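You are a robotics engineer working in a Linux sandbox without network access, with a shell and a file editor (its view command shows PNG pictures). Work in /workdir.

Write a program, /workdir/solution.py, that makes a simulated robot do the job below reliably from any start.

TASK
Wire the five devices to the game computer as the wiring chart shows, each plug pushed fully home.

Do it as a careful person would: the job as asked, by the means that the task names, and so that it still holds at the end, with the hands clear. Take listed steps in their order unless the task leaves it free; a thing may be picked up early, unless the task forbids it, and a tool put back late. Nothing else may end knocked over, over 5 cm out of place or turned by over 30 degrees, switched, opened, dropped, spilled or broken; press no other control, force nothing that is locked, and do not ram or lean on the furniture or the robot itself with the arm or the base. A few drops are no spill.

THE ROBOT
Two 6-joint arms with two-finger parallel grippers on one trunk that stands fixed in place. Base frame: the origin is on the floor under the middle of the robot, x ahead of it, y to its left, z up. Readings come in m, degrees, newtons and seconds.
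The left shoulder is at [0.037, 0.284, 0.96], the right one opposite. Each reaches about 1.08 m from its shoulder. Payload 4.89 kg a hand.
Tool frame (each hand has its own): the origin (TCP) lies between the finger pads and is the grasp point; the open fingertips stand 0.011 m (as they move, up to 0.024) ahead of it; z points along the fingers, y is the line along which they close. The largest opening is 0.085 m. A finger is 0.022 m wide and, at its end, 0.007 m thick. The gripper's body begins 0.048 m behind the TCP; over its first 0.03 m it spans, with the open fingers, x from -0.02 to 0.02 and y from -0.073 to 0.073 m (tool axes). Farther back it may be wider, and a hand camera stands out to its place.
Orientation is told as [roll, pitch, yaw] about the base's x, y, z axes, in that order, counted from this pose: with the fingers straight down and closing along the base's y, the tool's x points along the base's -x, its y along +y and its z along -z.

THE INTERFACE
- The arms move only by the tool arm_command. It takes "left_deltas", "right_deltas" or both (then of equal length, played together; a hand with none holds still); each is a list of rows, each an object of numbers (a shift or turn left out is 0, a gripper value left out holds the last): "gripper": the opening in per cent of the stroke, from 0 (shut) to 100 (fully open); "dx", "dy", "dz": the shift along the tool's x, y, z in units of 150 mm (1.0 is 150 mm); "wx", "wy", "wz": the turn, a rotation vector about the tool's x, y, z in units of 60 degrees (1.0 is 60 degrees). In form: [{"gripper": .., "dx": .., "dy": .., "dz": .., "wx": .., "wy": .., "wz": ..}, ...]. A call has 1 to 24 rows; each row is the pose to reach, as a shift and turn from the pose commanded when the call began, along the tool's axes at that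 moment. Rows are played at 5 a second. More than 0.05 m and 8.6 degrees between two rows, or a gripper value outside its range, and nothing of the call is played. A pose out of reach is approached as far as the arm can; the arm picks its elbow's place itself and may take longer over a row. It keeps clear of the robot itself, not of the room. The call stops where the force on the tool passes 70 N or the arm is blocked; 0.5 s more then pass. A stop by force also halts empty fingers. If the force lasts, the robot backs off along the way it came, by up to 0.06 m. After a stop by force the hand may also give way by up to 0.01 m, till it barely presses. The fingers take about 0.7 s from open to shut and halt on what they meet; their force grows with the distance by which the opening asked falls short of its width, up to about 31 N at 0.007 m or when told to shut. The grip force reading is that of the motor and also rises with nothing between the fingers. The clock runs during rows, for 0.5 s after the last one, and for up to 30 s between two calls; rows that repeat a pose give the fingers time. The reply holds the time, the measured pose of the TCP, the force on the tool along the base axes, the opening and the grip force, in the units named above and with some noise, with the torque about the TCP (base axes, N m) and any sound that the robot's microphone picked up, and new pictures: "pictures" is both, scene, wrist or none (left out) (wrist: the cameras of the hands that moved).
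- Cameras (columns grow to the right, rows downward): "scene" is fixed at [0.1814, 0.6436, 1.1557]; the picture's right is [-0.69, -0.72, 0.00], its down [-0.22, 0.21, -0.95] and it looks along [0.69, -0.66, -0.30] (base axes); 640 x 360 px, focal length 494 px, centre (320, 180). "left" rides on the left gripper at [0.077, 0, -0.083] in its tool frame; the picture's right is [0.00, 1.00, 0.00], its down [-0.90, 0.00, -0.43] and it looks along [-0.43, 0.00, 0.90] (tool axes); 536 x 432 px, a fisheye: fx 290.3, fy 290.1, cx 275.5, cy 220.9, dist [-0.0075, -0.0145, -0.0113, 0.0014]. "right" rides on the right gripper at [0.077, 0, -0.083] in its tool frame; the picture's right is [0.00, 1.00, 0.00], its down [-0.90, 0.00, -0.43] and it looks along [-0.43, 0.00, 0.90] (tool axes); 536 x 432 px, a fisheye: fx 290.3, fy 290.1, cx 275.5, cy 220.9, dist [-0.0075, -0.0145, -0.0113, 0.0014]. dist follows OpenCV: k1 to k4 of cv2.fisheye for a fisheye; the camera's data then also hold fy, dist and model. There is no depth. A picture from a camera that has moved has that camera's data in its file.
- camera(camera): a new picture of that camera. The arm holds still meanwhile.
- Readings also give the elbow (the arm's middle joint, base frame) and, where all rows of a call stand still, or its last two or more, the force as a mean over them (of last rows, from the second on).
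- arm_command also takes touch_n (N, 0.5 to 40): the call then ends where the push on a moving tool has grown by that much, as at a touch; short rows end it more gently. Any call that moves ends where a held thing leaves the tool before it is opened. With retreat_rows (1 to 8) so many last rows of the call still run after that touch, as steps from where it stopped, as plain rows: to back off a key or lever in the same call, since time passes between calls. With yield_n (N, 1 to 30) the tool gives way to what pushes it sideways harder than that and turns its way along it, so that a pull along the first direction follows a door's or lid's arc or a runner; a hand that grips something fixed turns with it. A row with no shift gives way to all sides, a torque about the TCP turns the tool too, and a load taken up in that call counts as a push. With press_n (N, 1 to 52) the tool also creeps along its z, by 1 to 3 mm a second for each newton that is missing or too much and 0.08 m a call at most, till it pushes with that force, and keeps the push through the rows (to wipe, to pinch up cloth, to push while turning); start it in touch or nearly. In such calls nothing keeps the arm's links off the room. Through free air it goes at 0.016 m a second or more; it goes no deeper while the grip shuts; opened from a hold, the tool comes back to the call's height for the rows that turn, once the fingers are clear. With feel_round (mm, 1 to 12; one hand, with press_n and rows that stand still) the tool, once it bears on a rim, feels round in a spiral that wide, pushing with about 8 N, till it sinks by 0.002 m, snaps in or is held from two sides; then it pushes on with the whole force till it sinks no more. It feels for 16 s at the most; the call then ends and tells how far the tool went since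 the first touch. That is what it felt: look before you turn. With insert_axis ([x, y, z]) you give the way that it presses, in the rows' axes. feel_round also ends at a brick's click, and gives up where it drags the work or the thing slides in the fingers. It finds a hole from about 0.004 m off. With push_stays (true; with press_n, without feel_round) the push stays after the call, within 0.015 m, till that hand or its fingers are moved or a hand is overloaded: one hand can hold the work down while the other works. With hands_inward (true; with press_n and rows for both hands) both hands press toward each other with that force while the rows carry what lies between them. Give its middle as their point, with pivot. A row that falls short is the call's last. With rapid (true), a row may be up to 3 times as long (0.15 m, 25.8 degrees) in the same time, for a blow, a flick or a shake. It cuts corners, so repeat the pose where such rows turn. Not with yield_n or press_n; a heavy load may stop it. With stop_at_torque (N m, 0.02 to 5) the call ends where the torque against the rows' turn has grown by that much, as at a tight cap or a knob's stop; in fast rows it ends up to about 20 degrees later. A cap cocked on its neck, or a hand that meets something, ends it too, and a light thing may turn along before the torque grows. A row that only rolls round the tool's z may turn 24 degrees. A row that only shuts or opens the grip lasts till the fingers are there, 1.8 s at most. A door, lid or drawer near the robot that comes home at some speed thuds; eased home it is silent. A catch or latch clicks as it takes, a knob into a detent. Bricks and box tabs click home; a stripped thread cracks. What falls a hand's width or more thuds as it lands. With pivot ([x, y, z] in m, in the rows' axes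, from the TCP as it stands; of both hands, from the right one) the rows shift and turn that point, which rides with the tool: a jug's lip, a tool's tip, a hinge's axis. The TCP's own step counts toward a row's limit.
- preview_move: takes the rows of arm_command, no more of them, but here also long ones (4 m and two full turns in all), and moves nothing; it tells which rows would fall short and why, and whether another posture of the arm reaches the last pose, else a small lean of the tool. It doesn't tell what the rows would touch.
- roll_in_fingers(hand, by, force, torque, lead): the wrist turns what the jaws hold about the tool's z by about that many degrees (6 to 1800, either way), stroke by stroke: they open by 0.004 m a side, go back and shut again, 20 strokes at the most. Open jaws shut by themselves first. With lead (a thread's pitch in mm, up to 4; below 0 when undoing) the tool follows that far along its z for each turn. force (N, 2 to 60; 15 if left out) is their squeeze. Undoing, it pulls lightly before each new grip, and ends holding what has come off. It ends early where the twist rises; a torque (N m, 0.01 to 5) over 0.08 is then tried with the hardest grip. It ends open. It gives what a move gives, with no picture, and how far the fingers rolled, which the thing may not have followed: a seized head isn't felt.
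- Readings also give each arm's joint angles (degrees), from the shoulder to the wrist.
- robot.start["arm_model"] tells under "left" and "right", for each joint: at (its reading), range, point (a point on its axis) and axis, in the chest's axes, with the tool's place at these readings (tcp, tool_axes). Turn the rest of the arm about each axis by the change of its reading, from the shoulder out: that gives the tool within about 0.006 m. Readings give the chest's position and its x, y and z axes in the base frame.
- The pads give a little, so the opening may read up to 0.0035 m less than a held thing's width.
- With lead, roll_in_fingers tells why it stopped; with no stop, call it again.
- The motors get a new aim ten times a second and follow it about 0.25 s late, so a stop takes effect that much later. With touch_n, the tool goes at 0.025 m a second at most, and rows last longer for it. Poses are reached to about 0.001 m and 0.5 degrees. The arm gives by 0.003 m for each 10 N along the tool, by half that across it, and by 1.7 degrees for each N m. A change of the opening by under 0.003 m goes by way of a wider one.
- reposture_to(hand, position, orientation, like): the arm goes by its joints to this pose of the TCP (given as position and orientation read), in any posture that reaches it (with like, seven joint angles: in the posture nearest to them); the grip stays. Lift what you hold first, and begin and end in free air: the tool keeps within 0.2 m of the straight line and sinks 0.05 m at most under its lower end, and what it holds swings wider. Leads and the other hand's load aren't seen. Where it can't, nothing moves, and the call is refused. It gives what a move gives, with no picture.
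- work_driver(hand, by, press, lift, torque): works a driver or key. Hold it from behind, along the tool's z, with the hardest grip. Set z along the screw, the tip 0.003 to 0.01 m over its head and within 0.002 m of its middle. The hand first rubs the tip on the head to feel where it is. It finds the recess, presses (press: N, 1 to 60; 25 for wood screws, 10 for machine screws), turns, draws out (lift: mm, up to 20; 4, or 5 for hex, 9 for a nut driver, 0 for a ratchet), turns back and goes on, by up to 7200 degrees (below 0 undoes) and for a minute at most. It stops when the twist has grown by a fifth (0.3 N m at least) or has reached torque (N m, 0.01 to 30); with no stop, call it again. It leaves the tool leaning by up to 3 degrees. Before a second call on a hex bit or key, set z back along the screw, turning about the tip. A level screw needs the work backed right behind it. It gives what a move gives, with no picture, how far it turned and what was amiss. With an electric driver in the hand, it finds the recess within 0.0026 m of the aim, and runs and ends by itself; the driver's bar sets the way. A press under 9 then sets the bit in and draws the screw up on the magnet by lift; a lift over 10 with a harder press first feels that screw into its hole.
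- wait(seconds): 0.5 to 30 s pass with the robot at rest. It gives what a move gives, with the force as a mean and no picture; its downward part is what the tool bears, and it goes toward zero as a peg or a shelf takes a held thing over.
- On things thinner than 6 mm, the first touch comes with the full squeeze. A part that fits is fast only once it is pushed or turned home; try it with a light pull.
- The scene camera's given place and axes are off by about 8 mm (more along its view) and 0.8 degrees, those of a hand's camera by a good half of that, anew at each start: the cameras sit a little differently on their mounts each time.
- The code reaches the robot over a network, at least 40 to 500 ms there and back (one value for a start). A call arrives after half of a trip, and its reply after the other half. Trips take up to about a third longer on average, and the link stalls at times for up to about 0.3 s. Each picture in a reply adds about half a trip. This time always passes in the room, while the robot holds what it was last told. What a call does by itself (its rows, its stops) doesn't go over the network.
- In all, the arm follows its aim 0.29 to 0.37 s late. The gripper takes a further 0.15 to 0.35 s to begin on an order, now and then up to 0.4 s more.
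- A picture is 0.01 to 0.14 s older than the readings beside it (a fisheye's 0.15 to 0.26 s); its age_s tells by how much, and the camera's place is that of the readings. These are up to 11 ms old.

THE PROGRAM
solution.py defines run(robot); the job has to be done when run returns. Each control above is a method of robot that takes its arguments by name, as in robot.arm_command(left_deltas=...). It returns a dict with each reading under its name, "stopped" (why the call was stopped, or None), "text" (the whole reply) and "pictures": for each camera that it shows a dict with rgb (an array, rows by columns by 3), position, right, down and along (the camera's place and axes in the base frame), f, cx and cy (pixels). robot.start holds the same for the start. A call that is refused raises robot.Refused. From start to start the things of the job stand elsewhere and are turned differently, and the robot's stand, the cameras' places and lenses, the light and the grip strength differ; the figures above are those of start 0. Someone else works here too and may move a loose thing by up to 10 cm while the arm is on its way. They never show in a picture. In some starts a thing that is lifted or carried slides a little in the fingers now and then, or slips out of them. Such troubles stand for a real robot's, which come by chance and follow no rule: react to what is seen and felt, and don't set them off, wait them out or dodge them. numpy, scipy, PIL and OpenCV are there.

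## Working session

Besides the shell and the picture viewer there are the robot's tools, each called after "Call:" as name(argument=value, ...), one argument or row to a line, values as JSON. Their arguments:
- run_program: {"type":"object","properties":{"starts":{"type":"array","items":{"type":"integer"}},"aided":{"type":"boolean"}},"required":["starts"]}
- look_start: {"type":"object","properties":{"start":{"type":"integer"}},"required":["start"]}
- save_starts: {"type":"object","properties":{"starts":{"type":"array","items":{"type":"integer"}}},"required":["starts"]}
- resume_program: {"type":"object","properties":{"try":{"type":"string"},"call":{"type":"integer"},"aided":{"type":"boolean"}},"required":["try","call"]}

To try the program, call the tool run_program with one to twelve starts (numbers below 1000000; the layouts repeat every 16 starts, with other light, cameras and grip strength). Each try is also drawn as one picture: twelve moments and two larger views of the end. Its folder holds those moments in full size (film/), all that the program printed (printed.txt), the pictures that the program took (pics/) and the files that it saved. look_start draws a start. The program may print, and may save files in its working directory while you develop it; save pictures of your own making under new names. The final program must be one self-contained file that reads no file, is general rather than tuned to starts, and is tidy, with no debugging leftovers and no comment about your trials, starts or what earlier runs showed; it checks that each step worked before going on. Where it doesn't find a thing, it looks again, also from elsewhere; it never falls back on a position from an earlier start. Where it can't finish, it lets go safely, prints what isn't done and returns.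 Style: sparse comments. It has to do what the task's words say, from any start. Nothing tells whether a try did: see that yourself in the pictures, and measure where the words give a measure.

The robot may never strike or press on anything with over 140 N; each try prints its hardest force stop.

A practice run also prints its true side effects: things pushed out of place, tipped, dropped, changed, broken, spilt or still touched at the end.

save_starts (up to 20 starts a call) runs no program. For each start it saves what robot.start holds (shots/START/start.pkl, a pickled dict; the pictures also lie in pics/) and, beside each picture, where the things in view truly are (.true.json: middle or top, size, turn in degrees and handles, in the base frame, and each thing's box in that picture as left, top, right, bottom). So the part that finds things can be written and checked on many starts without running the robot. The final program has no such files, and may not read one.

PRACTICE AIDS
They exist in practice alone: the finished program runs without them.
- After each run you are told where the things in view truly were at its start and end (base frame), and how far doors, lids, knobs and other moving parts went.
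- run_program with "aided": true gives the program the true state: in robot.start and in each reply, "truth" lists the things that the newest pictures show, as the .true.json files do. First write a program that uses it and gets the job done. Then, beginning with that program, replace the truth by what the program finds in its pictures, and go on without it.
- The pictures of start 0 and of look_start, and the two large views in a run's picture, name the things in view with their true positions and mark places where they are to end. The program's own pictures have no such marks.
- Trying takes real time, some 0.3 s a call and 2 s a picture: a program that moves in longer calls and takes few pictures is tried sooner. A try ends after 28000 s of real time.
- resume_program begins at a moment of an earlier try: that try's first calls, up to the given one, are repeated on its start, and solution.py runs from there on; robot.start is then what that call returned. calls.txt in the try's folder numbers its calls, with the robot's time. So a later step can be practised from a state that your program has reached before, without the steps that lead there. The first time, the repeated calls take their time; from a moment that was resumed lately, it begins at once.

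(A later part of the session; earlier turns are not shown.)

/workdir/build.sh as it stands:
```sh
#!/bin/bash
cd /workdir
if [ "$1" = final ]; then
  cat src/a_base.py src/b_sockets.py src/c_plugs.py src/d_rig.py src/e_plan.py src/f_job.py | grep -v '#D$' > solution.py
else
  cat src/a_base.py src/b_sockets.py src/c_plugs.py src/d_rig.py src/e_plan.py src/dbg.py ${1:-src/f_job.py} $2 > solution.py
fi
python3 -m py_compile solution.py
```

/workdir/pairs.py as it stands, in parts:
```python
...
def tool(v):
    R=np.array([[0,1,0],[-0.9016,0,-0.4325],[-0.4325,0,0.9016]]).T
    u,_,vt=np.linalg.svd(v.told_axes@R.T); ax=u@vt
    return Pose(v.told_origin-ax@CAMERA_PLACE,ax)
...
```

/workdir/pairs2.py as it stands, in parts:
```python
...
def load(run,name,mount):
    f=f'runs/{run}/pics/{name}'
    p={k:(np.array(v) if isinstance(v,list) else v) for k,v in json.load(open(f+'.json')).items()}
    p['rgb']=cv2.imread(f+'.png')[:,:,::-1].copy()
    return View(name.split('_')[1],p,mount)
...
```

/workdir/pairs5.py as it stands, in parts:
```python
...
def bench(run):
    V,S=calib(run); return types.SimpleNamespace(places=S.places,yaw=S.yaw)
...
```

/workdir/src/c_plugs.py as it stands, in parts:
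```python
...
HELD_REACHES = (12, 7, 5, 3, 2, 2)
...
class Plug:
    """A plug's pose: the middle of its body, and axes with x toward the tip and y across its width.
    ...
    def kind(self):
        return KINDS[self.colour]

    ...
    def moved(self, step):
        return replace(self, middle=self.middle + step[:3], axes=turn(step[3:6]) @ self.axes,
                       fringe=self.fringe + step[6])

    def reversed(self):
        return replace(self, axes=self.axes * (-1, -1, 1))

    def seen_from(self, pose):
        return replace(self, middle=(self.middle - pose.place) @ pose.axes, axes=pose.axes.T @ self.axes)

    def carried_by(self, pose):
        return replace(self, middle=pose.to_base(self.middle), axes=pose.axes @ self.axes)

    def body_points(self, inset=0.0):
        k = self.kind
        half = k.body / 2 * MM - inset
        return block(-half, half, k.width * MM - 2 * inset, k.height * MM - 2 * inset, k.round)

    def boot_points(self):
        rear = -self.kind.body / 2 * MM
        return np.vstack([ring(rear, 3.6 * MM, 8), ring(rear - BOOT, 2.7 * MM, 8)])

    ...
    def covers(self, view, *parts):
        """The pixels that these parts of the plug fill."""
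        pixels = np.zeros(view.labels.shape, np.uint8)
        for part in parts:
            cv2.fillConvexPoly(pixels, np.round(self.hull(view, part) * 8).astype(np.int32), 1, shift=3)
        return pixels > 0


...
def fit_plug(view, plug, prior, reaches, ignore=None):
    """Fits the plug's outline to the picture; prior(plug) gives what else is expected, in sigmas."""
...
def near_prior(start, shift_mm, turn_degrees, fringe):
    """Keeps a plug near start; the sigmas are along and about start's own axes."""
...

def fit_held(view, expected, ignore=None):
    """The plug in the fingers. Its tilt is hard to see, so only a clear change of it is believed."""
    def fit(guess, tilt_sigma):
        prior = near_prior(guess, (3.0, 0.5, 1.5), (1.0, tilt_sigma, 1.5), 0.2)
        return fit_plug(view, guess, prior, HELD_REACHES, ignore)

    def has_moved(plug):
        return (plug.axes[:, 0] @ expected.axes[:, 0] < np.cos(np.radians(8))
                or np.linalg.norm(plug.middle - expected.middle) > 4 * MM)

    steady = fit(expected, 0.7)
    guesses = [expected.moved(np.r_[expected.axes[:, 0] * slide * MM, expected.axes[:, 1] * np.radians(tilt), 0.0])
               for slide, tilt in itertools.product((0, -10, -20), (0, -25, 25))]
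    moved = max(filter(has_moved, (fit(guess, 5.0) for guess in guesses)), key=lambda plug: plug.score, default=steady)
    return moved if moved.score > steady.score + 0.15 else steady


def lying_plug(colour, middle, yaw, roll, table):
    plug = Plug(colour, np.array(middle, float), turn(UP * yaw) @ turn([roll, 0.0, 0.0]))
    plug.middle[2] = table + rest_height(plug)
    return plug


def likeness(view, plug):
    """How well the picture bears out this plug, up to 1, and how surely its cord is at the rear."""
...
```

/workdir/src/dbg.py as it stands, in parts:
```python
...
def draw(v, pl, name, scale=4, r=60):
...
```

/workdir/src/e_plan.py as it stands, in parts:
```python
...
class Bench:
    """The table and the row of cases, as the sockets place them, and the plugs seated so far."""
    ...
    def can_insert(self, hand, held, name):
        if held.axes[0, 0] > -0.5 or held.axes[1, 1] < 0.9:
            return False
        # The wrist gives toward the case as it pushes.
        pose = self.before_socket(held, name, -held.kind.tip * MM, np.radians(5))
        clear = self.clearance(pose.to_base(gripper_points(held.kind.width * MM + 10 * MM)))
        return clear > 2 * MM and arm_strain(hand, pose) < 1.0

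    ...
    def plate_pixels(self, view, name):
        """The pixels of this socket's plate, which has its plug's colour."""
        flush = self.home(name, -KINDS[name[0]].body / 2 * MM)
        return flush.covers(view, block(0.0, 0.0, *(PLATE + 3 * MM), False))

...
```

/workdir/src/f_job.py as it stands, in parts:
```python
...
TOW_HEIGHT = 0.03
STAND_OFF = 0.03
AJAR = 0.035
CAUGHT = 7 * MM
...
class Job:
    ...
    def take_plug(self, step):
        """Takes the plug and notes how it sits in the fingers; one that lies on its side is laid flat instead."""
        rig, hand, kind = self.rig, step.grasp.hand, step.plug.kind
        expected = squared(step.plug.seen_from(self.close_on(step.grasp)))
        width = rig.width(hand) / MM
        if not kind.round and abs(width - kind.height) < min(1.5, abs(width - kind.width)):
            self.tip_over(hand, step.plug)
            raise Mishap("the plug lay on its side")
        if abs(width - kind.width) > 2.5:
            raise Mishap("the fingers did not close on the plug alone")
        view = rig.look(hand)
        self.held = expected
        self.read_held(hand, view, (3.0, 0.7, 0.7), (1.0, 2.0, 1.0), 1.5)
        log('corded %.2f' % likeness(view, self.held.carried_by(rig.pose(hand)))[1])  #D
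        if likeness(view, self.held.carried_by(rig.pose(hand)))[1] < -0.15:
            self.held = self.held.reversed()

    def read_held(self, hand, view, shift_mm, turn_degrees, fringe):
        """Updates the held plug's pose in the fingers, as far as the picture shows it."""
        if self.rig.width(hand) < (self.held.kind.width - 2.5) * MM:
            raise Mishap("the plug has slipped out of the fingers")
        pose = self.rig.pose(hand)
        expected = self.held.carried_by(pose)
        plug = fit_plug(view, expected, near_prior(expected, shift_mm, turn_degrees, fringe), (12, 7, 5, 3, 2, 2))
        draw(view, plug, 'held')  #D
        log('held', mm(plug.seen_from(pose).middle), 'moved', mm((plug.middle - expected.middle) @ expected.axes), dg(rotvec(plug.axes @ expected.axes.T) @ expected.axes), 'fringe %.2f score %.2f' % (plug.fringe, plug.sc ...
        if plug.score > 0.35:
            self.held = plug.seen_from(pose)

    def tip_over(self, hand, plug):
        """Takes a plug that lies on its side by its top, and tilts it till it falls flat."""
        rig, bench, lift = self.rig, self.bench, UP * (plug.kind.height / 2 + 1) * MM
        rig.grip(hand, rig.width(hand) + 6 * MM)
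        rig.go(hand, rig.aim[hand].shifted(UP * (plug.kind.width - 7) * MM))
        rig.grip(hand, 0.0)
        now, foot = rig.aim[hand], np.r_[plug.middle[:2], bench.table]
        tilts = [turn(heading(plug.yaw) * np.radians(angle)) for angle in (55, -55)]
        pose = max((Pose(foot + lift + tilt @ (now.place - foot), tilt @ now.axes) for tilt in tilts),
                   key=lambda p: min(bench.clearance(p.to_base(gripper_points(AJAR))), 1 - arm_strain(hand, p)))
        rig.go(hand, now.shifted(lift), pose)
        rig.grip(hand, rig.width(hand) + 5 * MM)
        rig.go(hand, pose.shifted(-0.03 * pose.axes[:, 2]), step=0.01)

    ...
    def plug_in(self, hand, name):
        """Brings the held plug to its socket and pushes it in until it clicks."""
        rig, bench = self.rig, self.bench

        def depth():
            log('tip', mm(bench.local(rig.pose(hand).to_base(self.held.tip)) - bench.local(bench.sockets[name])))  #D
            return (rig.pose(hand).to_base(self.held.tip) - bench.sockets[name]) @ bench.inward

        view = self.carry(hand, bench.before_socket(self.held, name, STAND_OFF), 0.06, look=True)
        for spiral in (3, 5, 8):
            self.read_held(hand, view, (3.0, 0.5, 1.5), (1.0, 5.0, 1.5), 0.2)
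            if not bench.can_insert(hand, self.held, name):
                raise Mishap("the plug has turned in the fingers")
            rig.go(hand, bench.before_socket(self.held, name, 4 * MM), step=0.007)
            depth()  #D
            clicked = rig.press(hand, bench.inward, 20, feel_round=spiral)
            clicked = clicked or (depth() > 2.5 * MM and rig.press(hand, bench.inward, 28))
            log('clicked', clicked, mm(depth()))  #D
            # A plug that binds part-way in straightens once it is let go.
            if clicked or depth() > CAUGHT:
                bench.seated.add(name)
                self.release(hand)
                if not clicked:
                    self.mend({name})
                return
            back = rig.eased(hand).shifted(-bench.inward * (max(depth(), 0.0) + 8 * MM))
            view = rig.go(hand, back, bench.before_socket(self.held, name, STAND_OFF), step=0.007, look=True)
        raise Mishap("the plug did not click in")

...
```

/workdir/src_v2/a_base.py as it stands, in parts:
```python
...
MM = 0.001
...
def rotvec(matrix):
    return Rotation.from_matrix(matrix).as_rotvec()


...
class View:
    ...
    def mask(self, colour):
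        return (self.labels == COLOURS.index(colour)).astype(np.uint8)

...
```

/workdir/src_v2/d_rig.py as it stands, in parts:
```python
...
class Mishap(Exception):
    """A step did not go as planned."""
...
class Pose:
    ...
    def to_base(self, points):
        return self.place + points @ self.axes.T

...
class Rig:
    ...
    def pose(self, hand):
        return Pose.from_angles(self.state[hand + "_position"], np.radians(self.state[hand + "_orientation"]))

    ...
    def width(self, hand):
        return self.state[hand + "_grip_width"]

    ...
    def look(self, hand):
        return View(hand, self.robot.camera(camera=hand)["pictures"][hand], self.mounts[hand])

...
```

```bash
cd /workdir && python3 - <<'E'
def sub(f,a,b):
    s=open(f).read(); assert s.count(a)==1,(f,a); open(f,'w').write(s.replace(a,b))
f='src/c_plugs.py'
s=open(f).read()
a=s.index('def fit_held('); b=s.index('def lying_plug(')
s=s[:a]+'''def fit_carried(view, expected, ignore):
    """The plug in the fingers. Its tilt is hard to see, so only a clear change of pose is believed."""
    votes = np.where(view.mask(expected.colour), 1.0, -1.0 * (view.rgb.max(axis=-1) > 90)) * ~ignore

    def fit(slide, tilt, tilt_sigma):
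        guess = expected.moved(np.r_[expected.axes[:, 0] * slide * MM, expected.axes[:, 1] * np.radians(tilt), 0.0])
        prior = near_prior(guess, (3.0, 0.5, 1.5), (1.0, tilt_sigma, 1.5), 0.2)
        plug = fit_plug(view, guess, prior, HELD_REACHES, ignore)
        return plug, votes[plug.covers(view, plug.body_points(), plug.boot_points())]

    def has_moved(plug):
        return (plug.axes[:, 0] @ expected.axes[:, 0] < np.cos(np.radians(8))
                or np.linalg.norm(plug.middle - expected.middle) > 8 * MM)

    steady, backing = fit(0, 0, 0.7)
    rivals = [plug for plug, covered in (fit(slide, tilt, 5.0) for slide in (0, -10, -20) for tilt in (0, -25, 25))
              if has_moved(plug) and plug.score > max(0.45, steady.score + 0.15)
              and covered.sum() > backing.sum() + 0.025 * backing.size]
    return max(rivals, key=lambda plug: plug.score, default=steady)


'''+s[b:]
open(f,'w').write(s)
f='src/f_job.py'
sub(f,'STAND_OFF = 0.03\n','STAND_OFF = 0.045\n')
s=open(f).read()
a=s.index('        view = rig.look(hand)\n        self.held = expected'); b=s.index('    def tip_over')
s=s[:a]+'''        self.held = expected
        view, plug = rig.look(hand), expected.carried_by(rig.pose(hand))
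        prior = near_prior(plug, (3.0, 0.7, 0.7), (1.0, 2.0, 1.0), 1.5)
        self.note_held(hand, view, fit_plug(view, plug, prior, HELD_REACHES))
        log('corded %.2f' % likeness(view, self.carried(hand))[1])  #D
        if likeness(view, self.carried(hand))[1] < -0.15:
            self.held = self.held.reversed()

    def carried(self, hand):
        return self.held.carried_by(self.rig.pose(hand))

    def note_held(self, hand, view, plug):
        """Updates the held plug's pose in the fingers, if the picture shows it well enough."""
        draw(view, plug, 'held'); expected = self.carried(hand)  #D
        log('held', mm(plug.seen_from(self.rig.pose(hand)).middle), 'moved', mm((plug.middle - expected.middle) @ expected.axes), dg(rotvec(plug.axes @ expected.axes.T) @ expected.axes), 'fringe %.2f score %.2f' % (plug.fringe, plug.score))  #D
        if plug.score > 0.35:
            self.held = plug.seen_from(self.rig.pose(hand))

    def sits_right(self, hand, view):
        """Whether the held plug's boot shows where it should."""
        plug = self.carried(hand)
        log('boot %.2f' % view.mask(plug.colour)[plug.covers(view, plug.boot_points())].mean())  #D
        return view.mask(plug.colour)[plug.covers(view, plug.boot_points())].mean() > 0.5

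'''+s[b:]
s=s.replace("self.note_held(hand, view, ","self.note_held(hand, ").replace("def note_held(self, hand, view, plug)","def note_held(self, hand, plug)").replace("draw(view, plug, 'held'); expected","draw(sys._getframe(1).f_locals['view'], plug, 'held'); expected")
open(f,'w').write(s)
sub(f,'''            return (rig.pose(hand).to_base(self.held.tip) - bench.sockets[name]) @ bench.inward
''','''            return (self.carried(hand).tip - bench.sockets[name]) @ bench.inward

        def entered(least):
            return depth() > least and self.sits_right(hand, rig.look(hand))
''')
sub(f,'''            self.read_held(hand, view, (3.0, 0.5, 1.5), (1.0, 5.0, 1.5), 0.2)
            if not bench.can_insert(hand, self.held, name):
''','''            if rig.width(hand) < (self.held.kind.width - 2.5) * MM:
                raise Mishap("the plug has slipped out of the fingers")
            self.note_held(hand, fit_carried(view, self.carried(hand), bench.plate_pixels(view, name)))
            if not (self.sits_right(hand, view) and bench.can_insert(hand, self.held, name)):
''')
sub(f,'(depth() > 2.5 * MM and rig.press','(entered(2.5 * MM) and rig.press')
sub(f,'if clicked or depth() > CAUGHT:','if clicked or entered(CAUGHT):')
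E
diff -r src_v2 src | grep -v '^[<>] *log' | head -220
cat > t304b.py <<'E'
from pairs5 import *
R=pickle.load(open('pairs2.pkl','rb')); C=pickle.load(open('cal.pkl','rb'))
r=[r for r in R if r['run']=='022_start304' and r['s']=='111_left'][0]
for run,n in (('022_start304','111_left'),('024_start304','114_left'),('025_start304','117_left'),('023_start304','117_left')):
    v=load(run,n,r['mount']); e=Plug(*r['held']).carried_by(tool(v)); print(run,n,'boot',v.mask('green')[e.covers(v,e.boot_points())].mean())
for i in (96,160,200,325,330,347,381,410,418,430,477,480,490,518,527,308,252):
    r=R[i]; B=Bench(types.SimpleNamespace(**C[r['run']])); v=load(r['run'],r['s'],r['mount']); e=Plug(*r['held']).carried_by(tool(v))
    p=fit_carried(v,e,B.plate_pixels(v,r['name'])); print(i,'%.2f'%p.score,dg(rotvec(p.axes@e.axes.T)@e.axes)[1],mm((p.tip-e.tip)@e.axes),'boot %.2f'%v.mask(p.colour)[p.covers(v,p.boot_points())].mean())
E
python3 t304b.py
```

```text
diff -r src_v2/c_plugs.py src/c_plugs.py
3a4
> HELD_REACHES = (12, 7, 5, 3, 2, 2)
124c125
< def edge_marks(view, plug, reach):
---
> def edge_marks(view, plug, reach, ignore):
135a137
>     edges = pixels + normals * shift[:, None]
137c139,141
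<     return rim[keep], normals[keep], (pixels + normals * shift[:, None])[keep], max(free.sum(), 1)
---
>     if ignore is not None:
>         keep &= view.sample(edges[None], ignore.astype(np.uint8))[0] == 0
>     return rim[keep], normals[keep], edges[keep], max(free.sum(), 1)
140,141c144,145
< def fit_plug(views, plug, prior, reaches=(7, 5, 3, 2, 2)):
<     """Fits the plug's outline to the pictures; prior(plug) gives what else is expected, in sigmas."""
---
> def fit_plug(view, plug, prior, reaches, ignore=None):
>     """Fits the plug's outline to the picture; prior(plug) gives what else is expected, in sigmas."""
143,144c147,148
<         marks = [(view, *edge_marks(view, plug, reach)) for view in views]
<         if sum(len(m[1]) for m in marks) < 8:
---
>         rim, normals, edges, sought = edge_marks(view, plug, reach, ignore)
>         if len(rim) < 8:
148,149c152
<             return np.concatenate([np.sum((outline_pixels(view, trial, rim, normals) - edge) * normals, axis=1)
<                                    for view, rim, normals, edge, _ in marks])
---
>             return np.sum((outline_pixels(view, trial, rim, normals) - edges) * normals, axis=1)
158c161
<     plug.score = np.sum(abs(gaps(plug)) < 1.0) / sum(m[-1] for m in marks)
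---
>     plug.score = np.sum(abs(gaps(plug)) < 1.0) / sought
185a189,209
> def fit_carried(view, expected, ignore):
>     """The plug in the fingers. Its tilt is hard to see, so only a clear change of pose is believed."""
>     votes = np.where(view.mask(expected.colour), 1.0, -1.0 * (view.rgb.max(axis=-1) > 90)) * ~ignore
> 
>     def fit(slide, tilt, tilt_sigma):
>         guess = expected.moved(np.r_[expected.axes[:, 0] * slide * MM, expected.axes[:, 1] * np.radians(tilt), 0.0])
>         prior = near_prior(guess, (3.0, 0.5, 1.5), (1.0, tilt_sigma, 1.5), 0.2)
>         plug = fit_plug(view, guess, prior, HELD_REACHES, ignore)
>         return plug, votes[plug.covers(view, plug.body_points(), plug.boot_points())]
> 
>     def has_moved(plug):
>         return (plug.axes[:, 0] @ expected.axes[:, 0] < np.cos(np.radians(8))
>                 or np.linalg.norm(plug.middle - expected.middle) > 8 * MM)
> 
>     steady, backing = fit(0, 0, 0.7)
>     rivals = [plug for plug, covered in (fit(slide, tilt, 5.0) for slide in (0, -10, -20) for tilt in (0, -25, 25))
>               if has_moved(plug) and plug.score > max(0.45, steady.score + 0.15)
>               and covered.sum() > backing.sum() + 0.025 * backing.size]
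>     return max(rivals, key=lambda plug: plug.score, default=steady)
> 
> 
245c269
<             plug = fit_plug([view], guess, lying_prior(table, guess), (6, 4, 2))
---
>             plug = fit_plug(view, guess, lying_prior(table, guess), (6, 4, 2))
diff -r src_v2/dbg.py src/dbg.py
14c14
<     for u in f(edge_marks(v, pl, 2)[2]): cv2.circle(im, tuple(u.tolist()), 1, (0, 0, 0), -1)
---
>     for u in f(edge_marks(v, pl, 2, None)[2]): cv2.circle(im, tuple(u.tolist()), 1, (0, 0, 0), -1)
diff -r src_v2/e_plan.py src/e_plan.py
124a125,129
>     def plate_pixels(self, view, name):
>         """The pixels of this socket's plate, which has its plug's colour."""
>         flush = self.home(name, -KINDS[name[0]].body / 2 * MM)
>         return flush.covers(view, block(0.0, 0.0, *(PLATE + 3 * MM), False))
> 
128,131c133,136
<         plate = self.home(name, -KINDS[name[0]].body / 2 * MM)
<         votes[plate.covers(view, block(0.0, 0.0, *(PLATE + 3 * MM), False))] = 0.0
<         outs = np.arange(-2, plate.kind.tip + 5, 0.5) * MM
<         shapes = [self.home(name, out).covers(view, plate.body_points(0.5 * MM), plate.boot_points()) for out in outs]
---
>         votes[self.plate_pixels(view, name)] = 0.0
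>         plug = self.home(name)
>         outs = np.arange(-2, plug.kind.tip + 5, 0.5) * MM
>         shapes = [self.home(name, out).covers(view, plug.body_points(0.5 * MM), plug.boot_points()) for out in outs]
diff -r src_v2/f_job.py src/f_job.py
5c5
< STAND_OFF = 0.03
---
> STAND_OFF = 0.045
174c174
<                 plug = fit_plug([view], plug, lying_prior(bench.table, plug, 2.0), (3, 2, 2))
---
>                 plug = fit_plug(view, plug, lying_prior(bench.table, plug, 2.0), (3, 2, 2))
213d212
<         view = rig.look(hand)
215,217c214,218
<         self.read_held(hand, view, (3.0, 0.7, 0.7), (1.0, 2.0, 1.0), 1.5)
<         if likeness(view, self.held.carried_by(rig.pose(hand)))[1] < -0.15:
---
>         view, plug = rig.look(hand), expected.carried_by(rig.pose(hand))
>         prior = near_prior(plug, (3.0, 0.7, 0.7), (1.0, 2.0, 1.0), 1.5)
>         self.note_held(hand, fit_plug(view, plug, prior, HELD_REACHES))
>         if likeness(view, self.carried(hand))[1] < -0.15:
220,228c221,227
<     def read_held(self, hand, view, shift_mm, turn_degrees, fringe):
<         """Updates the held plug's pose in the fingers, as far as the picture shows it."""
<         if self.rig.width(hand) < (self.held.kind.width - 2.5) * MM:
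<             raise Mishap("the plug has slipped out of the fingers")
<         pose = self.rig.pose(hand)
<         expected = self.held.carried_by(pose)
<         plug = fit_plug([view], expected, near_prior(expected, shift_mm, turn_degrees, fringe), (12, 7, 5, 3, 2, 2))
<         draw(view, plug, 'held')  #D
---
>     def carried(self, hand):
>         return self.held.carried_by(self.rig.pose(hand))
> 
>     def note_held(self, hand, plug):
>         """Updates the held plug's pose in the fingers, if the picture shows it well enough."""
>         draw(sys._getframe(1).f_locals['view'], plug, 'held'); expected = self.carried(hand)  #D
230c229,235
<             self.held = plug.seen_from(pose)
---
>             self.held = plug.seen_from(self.rig.pose(hand))
> 
>     def sits_right(self, hand, view):
>         """Whether the held plug's boot shows where it should."""
>         plug = self.carried(hand)
>         return view.mask(plug.colour)[plug.covers(view, plug.boot_points())].mean() > 0.5
284c289,292
<             return (rig.pose(hand).to_base(self.held.tip) - bench.sockets[name]) @ bench.inward
---
>             return (self.carried(hand).tip - bench.sockets[name]) @ bench.inward
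> 
>         def entered(least):
>             return depth() > least and self.sits_right(hand, rig.look(hand))
288,289c296,299
<             self.read_held(hand, view, (3.0, 0.5, 1.5), (1.0, 5.0, 1.5), 0.2)
<             if not bench.can_insert(hand, self.held, name):
---
>             if rig.width(hand) < (self.held.kind.width - 2.5) * MM:
>                 raise Mishap("the plug has slipped out of the fingers")
>             self.note_held(hand, fit_carried(view, self.carried(hand), bench.plate_pixels(view, name)))
>             if not (self.sits_right(hand, view) and bench.can_insert(hand, self.held, name)):
294c304
<             clicked = clicked or (depth() > 2.5 * MM and rig.press(hand, bench.inward, 28))
---
>             clicked = clicked or (entered(2.5 * MM) and rig.press(hand, bench.inward, 28))
297c307
<             if clicked or depth() > CAUGHT:
---
>             if clicked or entered(CAUGHT):
022_start304 111_left boot 1.0
024_start304 114_left boot 1.0
025_start304 117_left boot 0.19438877755511022
023_start304 117_left boot 0.23446893787575152
96 0.54 29.0 [-26.4, 0.2, -14.6] boot 1.00
160 0.65 -0.0 [0.4, 0.1, -0.3] boot 1.00
200 0.00 0.1 [3.9, 0.1, 2.1] boot 0.65
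325 0.84 15.1 [1.2, 0.1, -4.6] boot 0.98
330 0.68 -0.0 [-0.4, -0.2, 0.2] boot 1.00
347 0.64 -18.2 [-3.2, -0.5, 2.8] boot 0.98
381 0.53 -0.0 [0.2, -0.1, 0.4] boot 1.00
410 0.60 -0.0 [1.4, -0.3, -0.9] boot 0.98
418 0.43 -0.0 [-0.2, -0.1, 0.1] boot 1.00
430 0.65 -0.1 [-0.7, 0.3, 0.5] boot 0.99
477 0.90 23.7 [-9.5, 0.4, -15.0] boot 1.00
480 0.77 23.8 [3.3, 0.0, -7.4] boot 1.00
490 0.53 -0.0 [0.3, 0.1, -0.4] boot 0.99
518 0.55 0.0 [1.3, 0.9, -0.5] boot 0.99
527 0.61 -0.1 [-0.4, 0.0, 0.5] boot 0.96
308 0.45 -0.0 [0.7, -0.2, 0.0] boot 1.00
252 0.47 0.0 [0.4, 0.1, 0.0] boot 0.99
```

```bash
cd /workdir && ./build.sh
```

```text
(no output)
```

Call:
run_program(
  starts=[304,303,414,415,430,431,400,401,402,403,404,405],
)

```text
start 304: the program ran to its end; ended at 638 s after 233 calls; force stops 0; side effects: none; picture: runs/026_start304/film.png
truly, at the start (base frame, m): green lead middle [0.854, 0.208, 0.743]; green plug middle [0.852, 0.021, 0.746], turned 176.0 degrees; green plug middle [0.877, 0.396, 0.746], turned -4.0 degrees; red lead middle [0.794, 0.183, 0.743]; red plug middle [0.784, -0.002, 0.745], turned 177.0 degrees; red plug middle [0.803, 0.369, 0.745], turned -3.0 degrees; yellow lead middle [0.712, 0.095, 0.743]; yellow plug middle [0.725, -0.09, 0.746], turned -176.0 degrees; yellow plug middle [0.699, 0.28, 0.746], turned 4.0 degrees; purple lead middle [0.838, -0.31, 0.743]; purple plug middle [0.812, -0.126, 0.746], turned 8.0 degrees; purple plug middle [0.864, -0.494, 0.746], turned -172.0 degrees; blue lead middle [0.777, -0.316, 0.743]; blue plug middle [0.768, -0.128, 0.747], turned 3.0 degrees; blue plug middle [0.785, -0.503, 0.747], turned -177.0 degrees
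truly, at the end (base frame, m): green lead middle [0.8, 0.151, 0.759]; green plug middle [0.878, 0.022, 0.776], turned -90.0 degrees; green plug middle [0.878, 0.275, 0.776], turned -91.0 degrees; red lead middle [0.794, 0.092, 0.757]; red plug middle [0.875, -0.024, 0.776], turned -90.0 degrees; red plug middle [0.876, 0.202, 0.776], turned -90.0 degrees; yellow lead middle [0.785, 0.023, 0.758]; yellow plug middle [0.875, -0.069, 0.775], turned -93.0 degrees; yellow plug middle [0.876, 0.118, 0.776], turned -92.0 degrees; purple lead middle [0.782, -0.197, 0.758]; purple plug middle [0.876, -0.116, 0.776], turned -90.0 degrees; purple plug middle [0.876, -0.267, 0.776], turned -90.0 degrees; blue lead middle [0.794, -0.28, 0.764]; blue plug middle [0.877, -0.162, 0.776], turned -90.0 degrees; blue plug middle [0.878, -0.4, 0.776], turned -90.0 degrees; wiring chart middle [1.143, -0.004, 0.926], turned -80.0 degrees
All ten plugs are home.

start 303: the program ran to its end; ended at 660 s after 241 calls; force stops 0; side effects: none; picture: runs/026_start303/film.png
truly, at the start (base frame, m): green lead middle [0.862, 0.243, 0.743]; green plug middle [0.861, 0.056, 0.746], turned 175.0 degrees; green plug middle [0.894, 0.43, 0.746], turned -5.0 degrees; red lead middle [0.756, 0.161, 0.744]; red plug middle [0.701, -0.017, 0.745], turned 160.0 degrees; red plug middle [0.804, 0.34, 0.745], turned -14.0 degrees; yellow lead middle [0.721, 0.166, 0.743]; yellow plug middle [0.765, -0.009, 0.746], turned -168.0 degrees; yellow plug middle [0.688, 0.346, 0.746], turned 8.0 degrees; purple lead middle [0.83, -0.259, 0.744]; purple plug middle [0.826, -0.075, 0.746], turned 1.0 degrees; purple plug middle [0.829, -0.444, 0.746], turned 177.0 degrees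; blue lead middle [0.848, -0.331, 0.744]; blue plug middle [0.858, -0.145, 0.748], turned -5.0 degrees; blue plug middle [0.835, -0.517, 0.747], turned 176.0 degrees
truly, at the end (base frame, m): green lead middle [0.8, 0.2, 0.758]; green plug middle [0.878, 0.072, 0.776], turned -90.0 degrees; green plug middle [0.878, 0.325, 0.776], turned -91.0 degrees; red lead middle [0.794, 0.144, 0.757]; red plug middle [0.875, 0.026, 0.776], turned -90.0 degrees; red plug middle [0.875, 0.252, 0.776], turned -90.0 degrees; yellow lead middle [0.785, 0.072, 0.758]; yellow plug middle [0.876, -0.02, 0.775], turned -91.0 degrees; yellow plug middle [0.876, 0.167, 0.776], turned -91.0 degrees; purple lead middle [0.789, -0.158, 0.756]; purple plug middle [0.875, -0.066, 0.776], turned -90.0 degrees; purple plug middle [0.875, -0.217, 0.776], turned -90.0 degrees; blue lead middle [0.796, -0.225, 0.759]; blue plug middle [0.877, -0.112, 0.776], turned -90.0 degrees; blue plug middle [0.877, -0.35, 0.776], turned -90.0 degrees; wiring chart middle [1.121, 0.11, 0.926], turned -102.0 degrees
All ten plugs are home.

start 414: the program ran to its end; ended at 697 s after 231 calls; force stops 0; side effects: none; picture: runs/026_start414/film.png
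truly, at the start (base frame, m): green lead middle [0.79, 0.373, 0.743]; green plug middle [0.787, 0.185, 0.746], turned 179.0 degrees; green plug middle [0.793, 0.561, 0.746], turned -1.0 degrees; red lead middle [0.792, 0.357, 0.744]; red plug middle [0.745, 0.178, 0.745], turned 163.0 degrees; red plug middle [0.851, 0.534, 0.745], turned -17.0 degrees; yellow lead middle [0.684, 0.227, 0.743]; yellow plug middle [0.697, 0.042, 0.746], turned -176.0 degrees; yellow plug middle [0.672, 0.412, 0.746], turned 4.0 degrees; purple lead middle [0.661, -0.043, 0.743]; purple plug middle [0.657, 0.142, 0.746], turned 1.0 degrees; purple plug middle [0.664, -0.229, 0.746], turned -179.0 degrees; blue lead middle [0.761, -0.18, 0.743]; blue plug middle [0.748, 0.007, 0.747], turned 4.0 degrees; blue plug middle [0.774, -0.367, 0.747], turned -176.0 degrees
truly, at the end (base frame, m): green lead middle [0.751, 0.301, 0.758]; green plug middle [0.828, 0.172, 0.776], turned -91.0 degrees; green plug middle [0.828, 0.425, 0.776], turned -91.0 degrees; red lead middle [0.743, 0.24, 0.758]; red plug middle [0.825, 0.126, 0.775], turned -90.0 degrees; red plug middle [0.825, 0.352, 0.776], turned -90.0 degrees; yellow lead middle [0.735, 0.169, 0.758]; yellow plug middle [0.826, 0.08, 0.776], turned -91.0 degrees; yellow plug middle [0.826, 0.267, 0.776], turned -91.0 degrees; purple lead middle [0.731, -0.049, 0.758]; purple plug middle [0.825, 0.034, 0.776], turned -90.0 degrees; purple plug middle [0.825, -0.117, 0.776], turned -90.0 degrees; blue lead middle [0.746, -0.13, 0.758]; blue plug middle [0.827, -0.012, 0.776], turned -91.0 degrees; blue plug middle [0.827, -0.25, 0.776], turned -90.0 degrees; wiring chart middle [1.102, 0.13, 0.926], turned -103.0 degrees
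All ten plugs are home.

start 415: the program ran to its end; ended at 612 s after 230 calls; force stops 0; side effects: none; picture: runs/026_start415/film.png
truly, at the start (base frame, m): green lead middle [0.862, 0.243, 0.743]; green plug middle [0.861, 0.056, 0.746], turned 175.0 degrees; green plug middle [0.894, 0.43, 0.746], turned -5.0 degrees; red lead middle [0.756, 0.161, 0.744]; red plug middle [0.701, -0.017, 0.745], turned 160.0 degrees; red plug middle [0.804, 0.34, 0.745], turned -14.0 degrees; yellow lead middle [0.721, 0.166, 0.743]; yellow plug middle [0.765, -0.009, 0.746], turned -168.0 degrees; yellow plug middle [0.688, 0.346, 0.746], turned 8.0 degrees; purple lead middle [0.83, -0.259, 0.744]; purple plug middle [0.826, -0.075, 0.746], turned 1.0 degrees; purple plug middle [0.829, -0.444, 0.746], turned 177.0 degrees; blue lead middle [0.848, -0.331, 0.744]; blue plug middle [0.858, -0.145, 0.748], turned -5.0 degrees; blue plug middle [0.835, -0.517, 0.747], turned 176.0 degrees
truly, at the end (base frame, m): green lead middle [0.8, 0.2, 0.758]; green plug middle [0.878, 0.072, 0.776], turned -90.0 degrees; green plug middle [0.878, 0.325, 0.776], turned -91.0 degrees; red lead middle [0.794, 0.142, 0.757]; red plug middle [0.875, 0.026, 0.776], turned -90.0 degrees; red plug middle [0.875, 0.252, 0.776], turned -90.0 degrees; yellow lead middle [0.785, 0.071, 0.759]; yellow plug middle [0.876, -0.019, 0.776], turned -92.0 degrees; yellow plug middle [0.876, 0.167, 0.776], turned -91.0 degrees; purple lead middle [0.79, -0.157, 0.757]; purple plug middle [0.875, -0.066, 0.776], turned -91.0 degrees; purple plug middle [0.875, -0.217, 0.776], turned -90.0 degrees; blue lead middle [0.795, -0.228, 0.758]; blue plug middle [0.877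, -0.112, 0.776], turned -91.0 degrees; blue plug middle [0.877, -0.35, 0.776], turned -90.0 degrees; wiring chart middle [1.121, 0.11, 0.926], turned -102.0 degrees
All ten plugs are home.

start 430: the program ran to its end; ended at 610 s after 243 calls; force stops 0; side effects: none; picture: runs/026_start430/film.png
truly, at the start (base frame, m): green lead middle [0.79, 0.373, 0.743]; green plug middle [0.787, 0.185, 0.746], turned 179.0 degrees; green plug middle [0.793, 0.561, 0.746], turned -1.0 degrees; red lead middle [0.792, 0.357, 0.744]; red plug middle [0.745, 0.178, 0.745], turned 163.0 degrees; red plug middle [0.851, 0.534, 0.745], turned -17.0 degrees; yellow lead middle [0.684, 0.227, 0.743]; yellow plug middle [0.697, 0.042, 0.746], turned -176.0 degrees; yellow plug middle [0.672, 0.412, 0.746], turned 4.0 degrees; purple lead middle [0.661, -0.043, 0.743]; purple plug middle [0.657, 0.142, 0.746], turned 1.0 degrees; purple plug middle [0.664, -0.229, 0.746], turned -179.0 degrees; blue lead middle [0.761, -0.18, 0.743]; blue plug middle [0.748, 0.007, 0.747], turned 4.0 degrees; blue plug middle [0.774, -0.367, 0.747], turned -176.0 degrees
truly, at the end (base frame, m): green lead middle [0.749, 0.289, 0.765]; green plug middle [0.828, 0.172, 0.776], turned -90.0 degrees; green plug middle [0.828, 0.425, 0.776], turned -90.0 degrees; red lead middle [0.745, 0.241, 0.756]; red plug middle [0.825, 0.126, 0.775], turned -90.0 degrees; red plug middle [0.825, 0.352, 0.776], turned -90.0 degrees; yellow lead middle [0.743, 0.198, 0.76]; yellow plug middle [0.826, 0.08, 0.776], turned -91.0 degrees; yellow plug middle [0.826, 0.267, 0.776], turned -91.0 degrees; purple lead middle [0.731, -0.049, 0.758]; purple plug middle [0.826, 0.034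, 0.776], turned -90.0 degrees; purple plug middle [0.825, -0.117, 0.776], turned -90.0 degrees; blue lead middle [0.746, -0.128, 0.758]; blue plug middle [0.827, -0.012, 0.776], turned -90.0 degrees; blue plug middle [0.827, -0.25, 0.776], turned -91.0 degrees; wiring chart middle [1.102, 0.13, 0.926], turned -103.0 degrees
All ten plugs are home.

start 431: the program ran to its end; ended at 654 s after 255 calls; force stops 0; side effects: none; picture: runs/026_start431/film.png
truly, at the start (base frame, m): green lead middle [0.862, 0.243, 0.743]; green plug middle [0.861, 0.056, 0.746], turned 175.0 degrees; green plug middle [0.894, 0.43, 0.746], turned -5.0 degrees; red lead middle [0.756, 0.161, 0.744]; red plug middle [0.701, -0.017, 0.745], turned 160.0 degrees; red plug middle [0.804, 0.34, 0.745], turned -14.0 degrees; yellow lead middle [0.721, 0.166, 0.743]; yellow plug middle [0.765, -0.009, 0.746], turned -168.0 degrees; yellow plug middle [0.688, 0.346, 0.746], turned 8.0 degrees; purple lead middle [0.83, -0.259, 0.744]; purple plug middle [0.826, -0.075, 0.746], turned 1.0 degrees; purple plug middle [0.829, -0.444, 0.746], turned 177.0 degrees; blue lead middle [0.848, -0.331, 0.744]; blue plug middle [0.858, -0.145, 0.748], turned -5.0 degrees; blue plug middle [0.835, -0.517, 0.747], turned 176.0 degrees
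truly, at the end (base frame, m): green lead middle [0.799, 0.199, 0.758]; green plug middle [0.878, 0.072, 0.776], turned -90.0 degrees; green plug middle [0.878, 0.325, 0.776], turned -91.0 degrees; red lead middle [0.794, 0.142, 0.756]; red plug middle [0.875, 0.026, 0.776], turned -90.0 degrees; red plug middle [0.875, 0.252, 0.776], turned -90.0 degrees; yellow lead middle [0.785, 0.07, 0.758]; yellow plug middle [0.876, -0.02, 0.776], turned -91.0 degrees; yellow plug middle [0.876, 0.167, 0.776], turned -91.0 degrees; purple lead middle [0.789, -0.161, 0.757]; purple plug middle [0.875, -0.066, 0.776], turned -90.0 degrees; purple plug middle [0.875, -0.217, 0.776], turned -90.0 degrees; blue lead middle [0.796, -0.226, 0.761]; blue plug middle [0.877, -0.112, 0.776], turned -91.0 degrees; blue plug middle [0.878, -0.35, 0.776], turned -90.0 degrees; wiring chart middle [1.121, 0.11, 0.926], turned -102.0 degrees
blue lead: the plug has turned in the fingers
All ten plugs are home.

start 400: the program ran to its end; ended at 617 s after 234 calls; force stops 0; side effects: none; picture: runs/026_start400/film.png
truly, at the start (base frame, m): green lead middle [0.854, 0.208, 0.743]; green plug middle [0.852, 0.021, 0.746], turned 176.0 degrees; green plug middle [0.877, 0.396, 0.746], turned -4.0 degrees; red lead middle [0.794, 0.183, 0.743]; red plug middle [0.784, -0.002, 0.745], turned 177.0 degrees; red plug middle [0.803, 0.369, 0.745], turned -3.0 degrees; yellow lead middle [0.712, 0.095, 0.743]; yellow plug middle [0.725, -0.09, 0.746], turned -176.0 degrees; yellow plug middle [0.699, 0.28, 0.746], turned 4.0 degrees; purple lead middle [0.838, -0.31, 0.743]; purple plug middle [0.812, -0.126, 0.746], turned 8.0 degrees; purple plug middle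 [0.864, -0.494, 0.746], turned -172.0 degrees; blue lead middle [0.777, -0.316, 0.743]; blue plug middle [0.768, -0.128, 0.747], turned 3.0 degrees; blue plug middle [0.785, -0.503, 0.747], turned -177.0 degrees
truly, at the end (base frame, m): green lead middle [0.8, 0.151, 0.759]; green plug middle [0.878, 0.022, 0.776], turned -90.0 degrees; green plug middle [0.878, 0.275, 0.776], turned -91.0 degrees; red lead middle [0.794, 0.093, 0.757]; red plug middle [0.875, -0.024, 0.776], turned -90.0 degrees; red plug middle [0.876, 0.202, 0.776], turned -90.0 degrees; yellow lead middle [0.786, 0.022, 0.758]; yellow plug middle [0.876, -0.07, 0.776], turned -91.0 degrees; yellow plug middle [0.876, 0.117, 0.776], turned -91.0 degrees; purple lead middle [0.782, -0.197, 0.758]; purple plug middle [0.875, -0.116, 0.776], turned -90.0 degrees; purple plug middle [0.875, -0.267, 0.776], turned -90.0 degrees; blue lead middle [0.794, -0.28, 0.764]; blue plug middle [0.877, -0.162, 0.776], turned -89.0 degrees; blue plug middle [0.877, -0.4, 0.776], turned -90.0 degrees; wiring chart middle [1.143, -0.004, 0.926], turned -80.0 degrees
All ten plugs are home.

start 401: the program ran to its end; ended at 535 s after 219 calls; force stops 0; side effects: none; picture: runs/026_start401/film.png
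truly, at the start (base frame, m): green lead middle [0.824, 0.337, 0.743]; green plug middle [0.86, 0.152, 0.746], turned -169.0 degrees; green plug middle [0.788, 0.521, 0.746], turned 11.0 degrees; red lead middle [0.698, 0.203, 0.743]; red plug middle [0.7, 0.018, 0.745], turned -179.0 degrees; red plug middle [0.696, 0.389, 0.745], turned 1.0 degrees; yellow lead middle [0.734, 0.365, 0.743]; yellow plug middle [0.74, 0.18, 0.746], turned -178.0 degrees; yellow plug middle [0.729, 0.551, 0.746], turned 2.0 degrees; purple lead middle [0.825, -0.164, 0.743]; purple plug middle [0.823, 0.021, 0.746], turned 1.0 degrees; purple plug middle [0.827, -0.35, 0.746], turned -179.0 degrees; blue lead middle [0.744, -0.137, 0.743]; blue plug middle [0.78, 0.048, 0.747], turned -11.0 degrees; blue plug middle [0.709, -0.321, 0.747], turned 169.0 degrees
truly, at the end (base frame, m): green lead middle [0.8, 0.301, 0.758]; green plug middle [0.878, 0.172, 0.776], turned -91.0 degrees; green plug middle [0.878, 0.425, 0.776], turned -91.0 degrees; red lead middle [0.792, 0.24, 0.759]; red plug middle [0.875, 0.126, 0.775], turned -90.0 degrees; red plug middle [0.875, 0.352, 0.776], turned -90.0 degrees; yellow lead middle [0.785, 0.171, 0.758]; yellow plug middle [0.876, 0.08, 0.775], turned -91.0 degrees; yellow plug middle [0.876, 0.267, 0.776], turned -91.0 degrees; purple lead middle [0.781, -0.048, 0.758]; purple plug middle [0.875, 0.034, 0.776], turned -90.0 degrees; purple plug middle [0.875, -0.117, 0.776], turned -90.0 degrees; blue lead middle [0.794, -0.129, 0.765]; blue plug middle [0.877, -0.012, 0.776], turned -91.0 degrees; blue plug middle [0.877, -0.25, 0.776], turned -91.0 degrees; wiring chart middle [1.125, 0.072, 0.926], turned -81.0 degrees
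All ten plugs are home.

start 402: the program ran to its end; ended at 661 s after 230 calls; force stops 0; side effects: none; picture: runs/026_start402/film.png
truly, at the start (base frame, m): green lead middle [0.795, 0.147, 0.743]; green plug middle [0.802, -0.041, 0.746], turned -178.0 degrees; green plug middle [0.787, 0.334, 0.746], turned 2.0 degrees; red lead middle [0.624, 0.028, 0.743]; red plug middle [0.635, -0.151, 0.745], turned -179.0 degrees; red plug middle [0.633, 0.209, 0.745], turned -11.0 degrees; yellow lead middle [0.677, 0.131, 0.743]; yellow plug middle [0.663, -0.053, 0.746], turned 175.0 degrees; yellow plug middle [0.69, 0.315, 0.746], turned -3.0 degrees; purple lead middle [0.772, -0.39, 0.743]; purple plug middle [0.76, -0.205, 0.746], turned 4.0 degrees; purple plug middle [0.785, -0.575, 0.746], turned -176.0 degrees; blue lead middle [0.734, -0.293, 0.743]; blue plug middle [0.766, -0.108, 0.747], turned -9.0 degrees; blue plug middle [0.71, -0.479, 0.747], turned 171.0 degrees
truly, at the end (base frame, m): green lead middle [0.75, 0.101, 0.758]; green plug middle [0.828, -0.028, 0.776], turned -91.0 degrees; green plug middle [0.828, 0.225, 0.776], turned -91.0 degrees; red lead middle [0.742, 0.038, 0.759]; red plug middle [0.825, -0.074, 0.776], turned -90.0 degrees; red plug middle [0.825, 0.152, 0.776], turned -90.0 degrees; yellow lead middle [0.736, -0.032, 0.757]; yellow plug middle [0.825, -0.119, 0.775], turned -92.0 degrees; yellow plug middle [0.826, 0.067, 0.776], turned -90.0 degrees; purple lead middle [0.731, -0.254, 0.758]; purple plug middle [0.825, -0.166, 0.776], turned -90.0 degrees; purple plug middle [0.825, -0.317, 0.776], turned -90.0 degrees; blue lead middle [0.744, -0.328, 0.762]; blue plug middle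 [0.827, -0.212, 0.776], turned -91.0 degrees; blue plug middle [0.827, -0.45, 0.776], turned -91.0 degrees; wiring chart middle [1.108, -0.191, 0.926], turned -109.0 degrees
All ten plugs are home.

start 403: the program ran to its end; ended at 545 s after 219 calls; force stops 0; side effects: none; picture: runs/026_start403/film.png
truly, at the start (base frame, m): green lead middle [0.857, 0.202, 0.743]; green plug middle [0.862, 0.015, 0.746], turned 178.0 degrees; green plug middle [0.875, 0.39, 0.746], turned -2.0 degrees; red lead middle [0.789, 0.18, 0.743]; red plug middle [0.785, -0.005, 0.745], turned 179.0 degrees; red plug middle [0.792, 0.366, 0.745], turned -1.0 degrees; yellow lead middle [0.727, 0.197, 0.743]; yellow plug middle [0.743, 0.013, 0.746], turned -175.0 degrees; yellow plug middle [0.711, 0.383, 0.746], turned 5.0 degrees; purple lead middle [0.772, -0.308, 0.743]; purple plug middle [0.815, -0.13, 0.746], turned -5.0 degrees; purple plug middle [0.731, -0.486, 0.746], turned 174.0 degrees; blue lead middle [0.766, -0.327, 0.744]; blue plug middle [0.75, -0.14, 0.747], turned 2.0 degrees; blue plug middle [0.792, -0.513, 0.747], turned -174.0 degrees
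truly, at the end (base frame, m): green lead middle [0.8, 0.15, 0.759]; green plug middle [0.878, 0.022, 0.776], turned -90.0 degrees; green plug middle [0.878, 0.275, 0.776], turned -91.0 degrees; red lead middle [0.794, 0.093, 0.756]; red plug middle [0.875, -0.024, 0.776], turned -90.0 degrees; red plug middle [0.875, 0.202, 0.775], turned -90.0 degrees; yellow lead middle [0.785, 0.022, 0.758]; yellow plug middle [0.876, -0.069, 0.776], turned -92.0 degrees; yellow plug middle [0.876, 0.117, 0.776], turned -91.0 degrees; purple lead middle [0.782, -0.198, 0.758]; purple plug middle [0.875, -0.116, 0.776], turned -90.0 degrees; purple plug middle [0.876, -0.267, 0.776], turned -90.0 degrees; blue lead middle [0.796, -0.279, 0.758]; blue plug middle [0.877, -0.162, 0.776], turned -90.0 degrees; blue plug middle [0.878, -0.4, 0.776], turned -90.0 degrees; wiring chart middle [1.159, -0.101, 0.926], turned -86.0 degrees
All ten plugs are home.

start 404: the program ran to its end; ended at 624 s after 218 calls; force stops 0; side effects: none; picture: runs/026_start404/film.png
truly, at the start (base frame, m): green lead middle [0.781, 0.206, 0.743]; green plug middle [0.782, 0.018, 0.746], turned -179.0 degrees; green plug middle [0.779, 0.394, 0.746], turned 1.0 degrees; red lead middle [0.748, 0.18, 0.743]; red plug middle [0.748, -0.005, 0.745], turned -180.0 degrees; red plug middle [0.747, 0.366, 0.745], turned 0.0 degrees; yellow lead middle [0.671, 0.171, 0.743]; yellow plug middle [0.682, -0.014, 0.746], turned -177.0 degrees; yellow plug middle [0.661, 0.357, 0.746], turned 3.0 degrees; purple lead middle [0.739, -0.332, 0.743]; purple plug middle [0.676, -0.158, 0.746], turned 19.0 degrees; purple plug middle [0.802, -0.506, 0.746], turned -160.0 degrees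; blue lead middle [0.752, -0.24, 0.744]; blue plug middle [0.784, -0.056, 0.747], turned -11.0 degrees; blue plug middle [0.713, -0.422, 0.747], turned 166.0 degrees
truly, at the end (base frame, m): green lead middle [0.751, 0.151, 0.758]; green plug middle [0.828, 0.022, 0.776], turned -90.0 degrees; green plug middle [0.828, 0.275, 0.776], turned -91.0 degrees; red lead middle [0.743, 0.09, 0.759]; red plug middle [0.825, -0.024, 0.776], turned -90.0 degrees; red plug middle [0.825, 0.202, 0.776], turned -90.0 degrees; yellow lead middle [0.735, 0.02, 0.758]; yellow plug middle [0.825, -0.069, 0.775], turned -92.0 degrees; yellow plug middle [0.826, 0.117, 0.776], turned -91.0 degrees; purple lead middle [0.737, -0.21, 0.76]; purple plug middle [0.825, -0.116, 0.776], turned -90.0 degrees; purple plug middle [0.826, -0.267, 0.776], turned -90.0 degrees; blue lead middle [0.748, -0.27, 0.764]; blue plug middle [0.827, -0.162, 0.776], turned -90.0 degrees; blue plug middle [0.827, -0.4, 0.776], turned -90.0 degrees; wiring chart middle [1.079, -0.066, 0.926], turned -97.0 degrees
All ten plugs are home.

start 405: the program ran to its end; ended at 629 s after 240 calls; force stops 0; side effects: none; picture: runs/026_start405/film.png
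truly, at the start (base frame, m): green lead middle [0.78, 0.36, 0.743]; green plug middle [0.81, 0.175, 0.746], turned -171.0 degrees; green plug middle [0.75, 0.546, 0.746], turned 9.0 degrees; red lead middle [0.682, 0.209, 0.744]; red plug middle [0.691, 0.023, 0.745], turned -177.0 degrees; red plug middle [0.669, 0.394, 0.745], turned 4.0 degrees; yellow lead middle [0.709, 0.273, 0.745]; yellow plug middle [0.723, 0.088, 0.746], turned -175.0 degrees; yellow plug middle [0.688, 0.458, 0.746], turned 7.0 degrees; purple lead middle [0.795, -0.175, 0.743]; purple plug middle [0.776, 0.01, 0.746], turned 9.0 degrees; purple plug middle [0.831, -0.356, 0.746], turned -171.0 degrees; blue lead middle [0.658, -0.098, 0.743]; blue plug middle [0.651, 0.09, 0.747], turned 2.0 degrees; blue plug middle [0.665, -0.285, 0.747], turned -178.0 degrees
truly, at the end (base frame, m): green lead middle [0.751, 0.302, 0.758]; green plug middle [0.828, 0.172, 0.776], turned -91.0 degrees; green plug middle [0.828, 0.425, 0.776], turned -91.0 degrees; red lead middle [0.746, 0.239, 0.759]; red plug middle [0.825, 0.126, 0.776], turned -90.0 degrees; red plug middle [0.825, 0.352, 0.776], turned -90.0 degrees; yellow lead middle [0.734, 0.176, 0.758]; yellow plug middle [0.826, 0.08, 0.776], turned -91.0 degrees; yellow plug middle [0.826, 0.267, 0.776], turned -91.0 degrees; purple lead middle [0.737, -0.058, 0.759]; purple plug middle [0.825, 0.034, 0.776], turned -90.0 degrees; purple plug middle [0.825, -0.117, 0.776], turned -90.0 degrees; blue lead middle [0.745, -0.124, 0.757]; blue plug middle [0.827, -0.012, 0.776], turned -91.0 degrees; blue plug middle [0.827, -0.25, 0.776], turned -91.0 degrees; wiring chart middle [1.09, 0.202, 0.926], turned -88.0 degrees
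green lead: there is no room for the hand
green lead: there is no room for the hand
All ten plugs are home.
```

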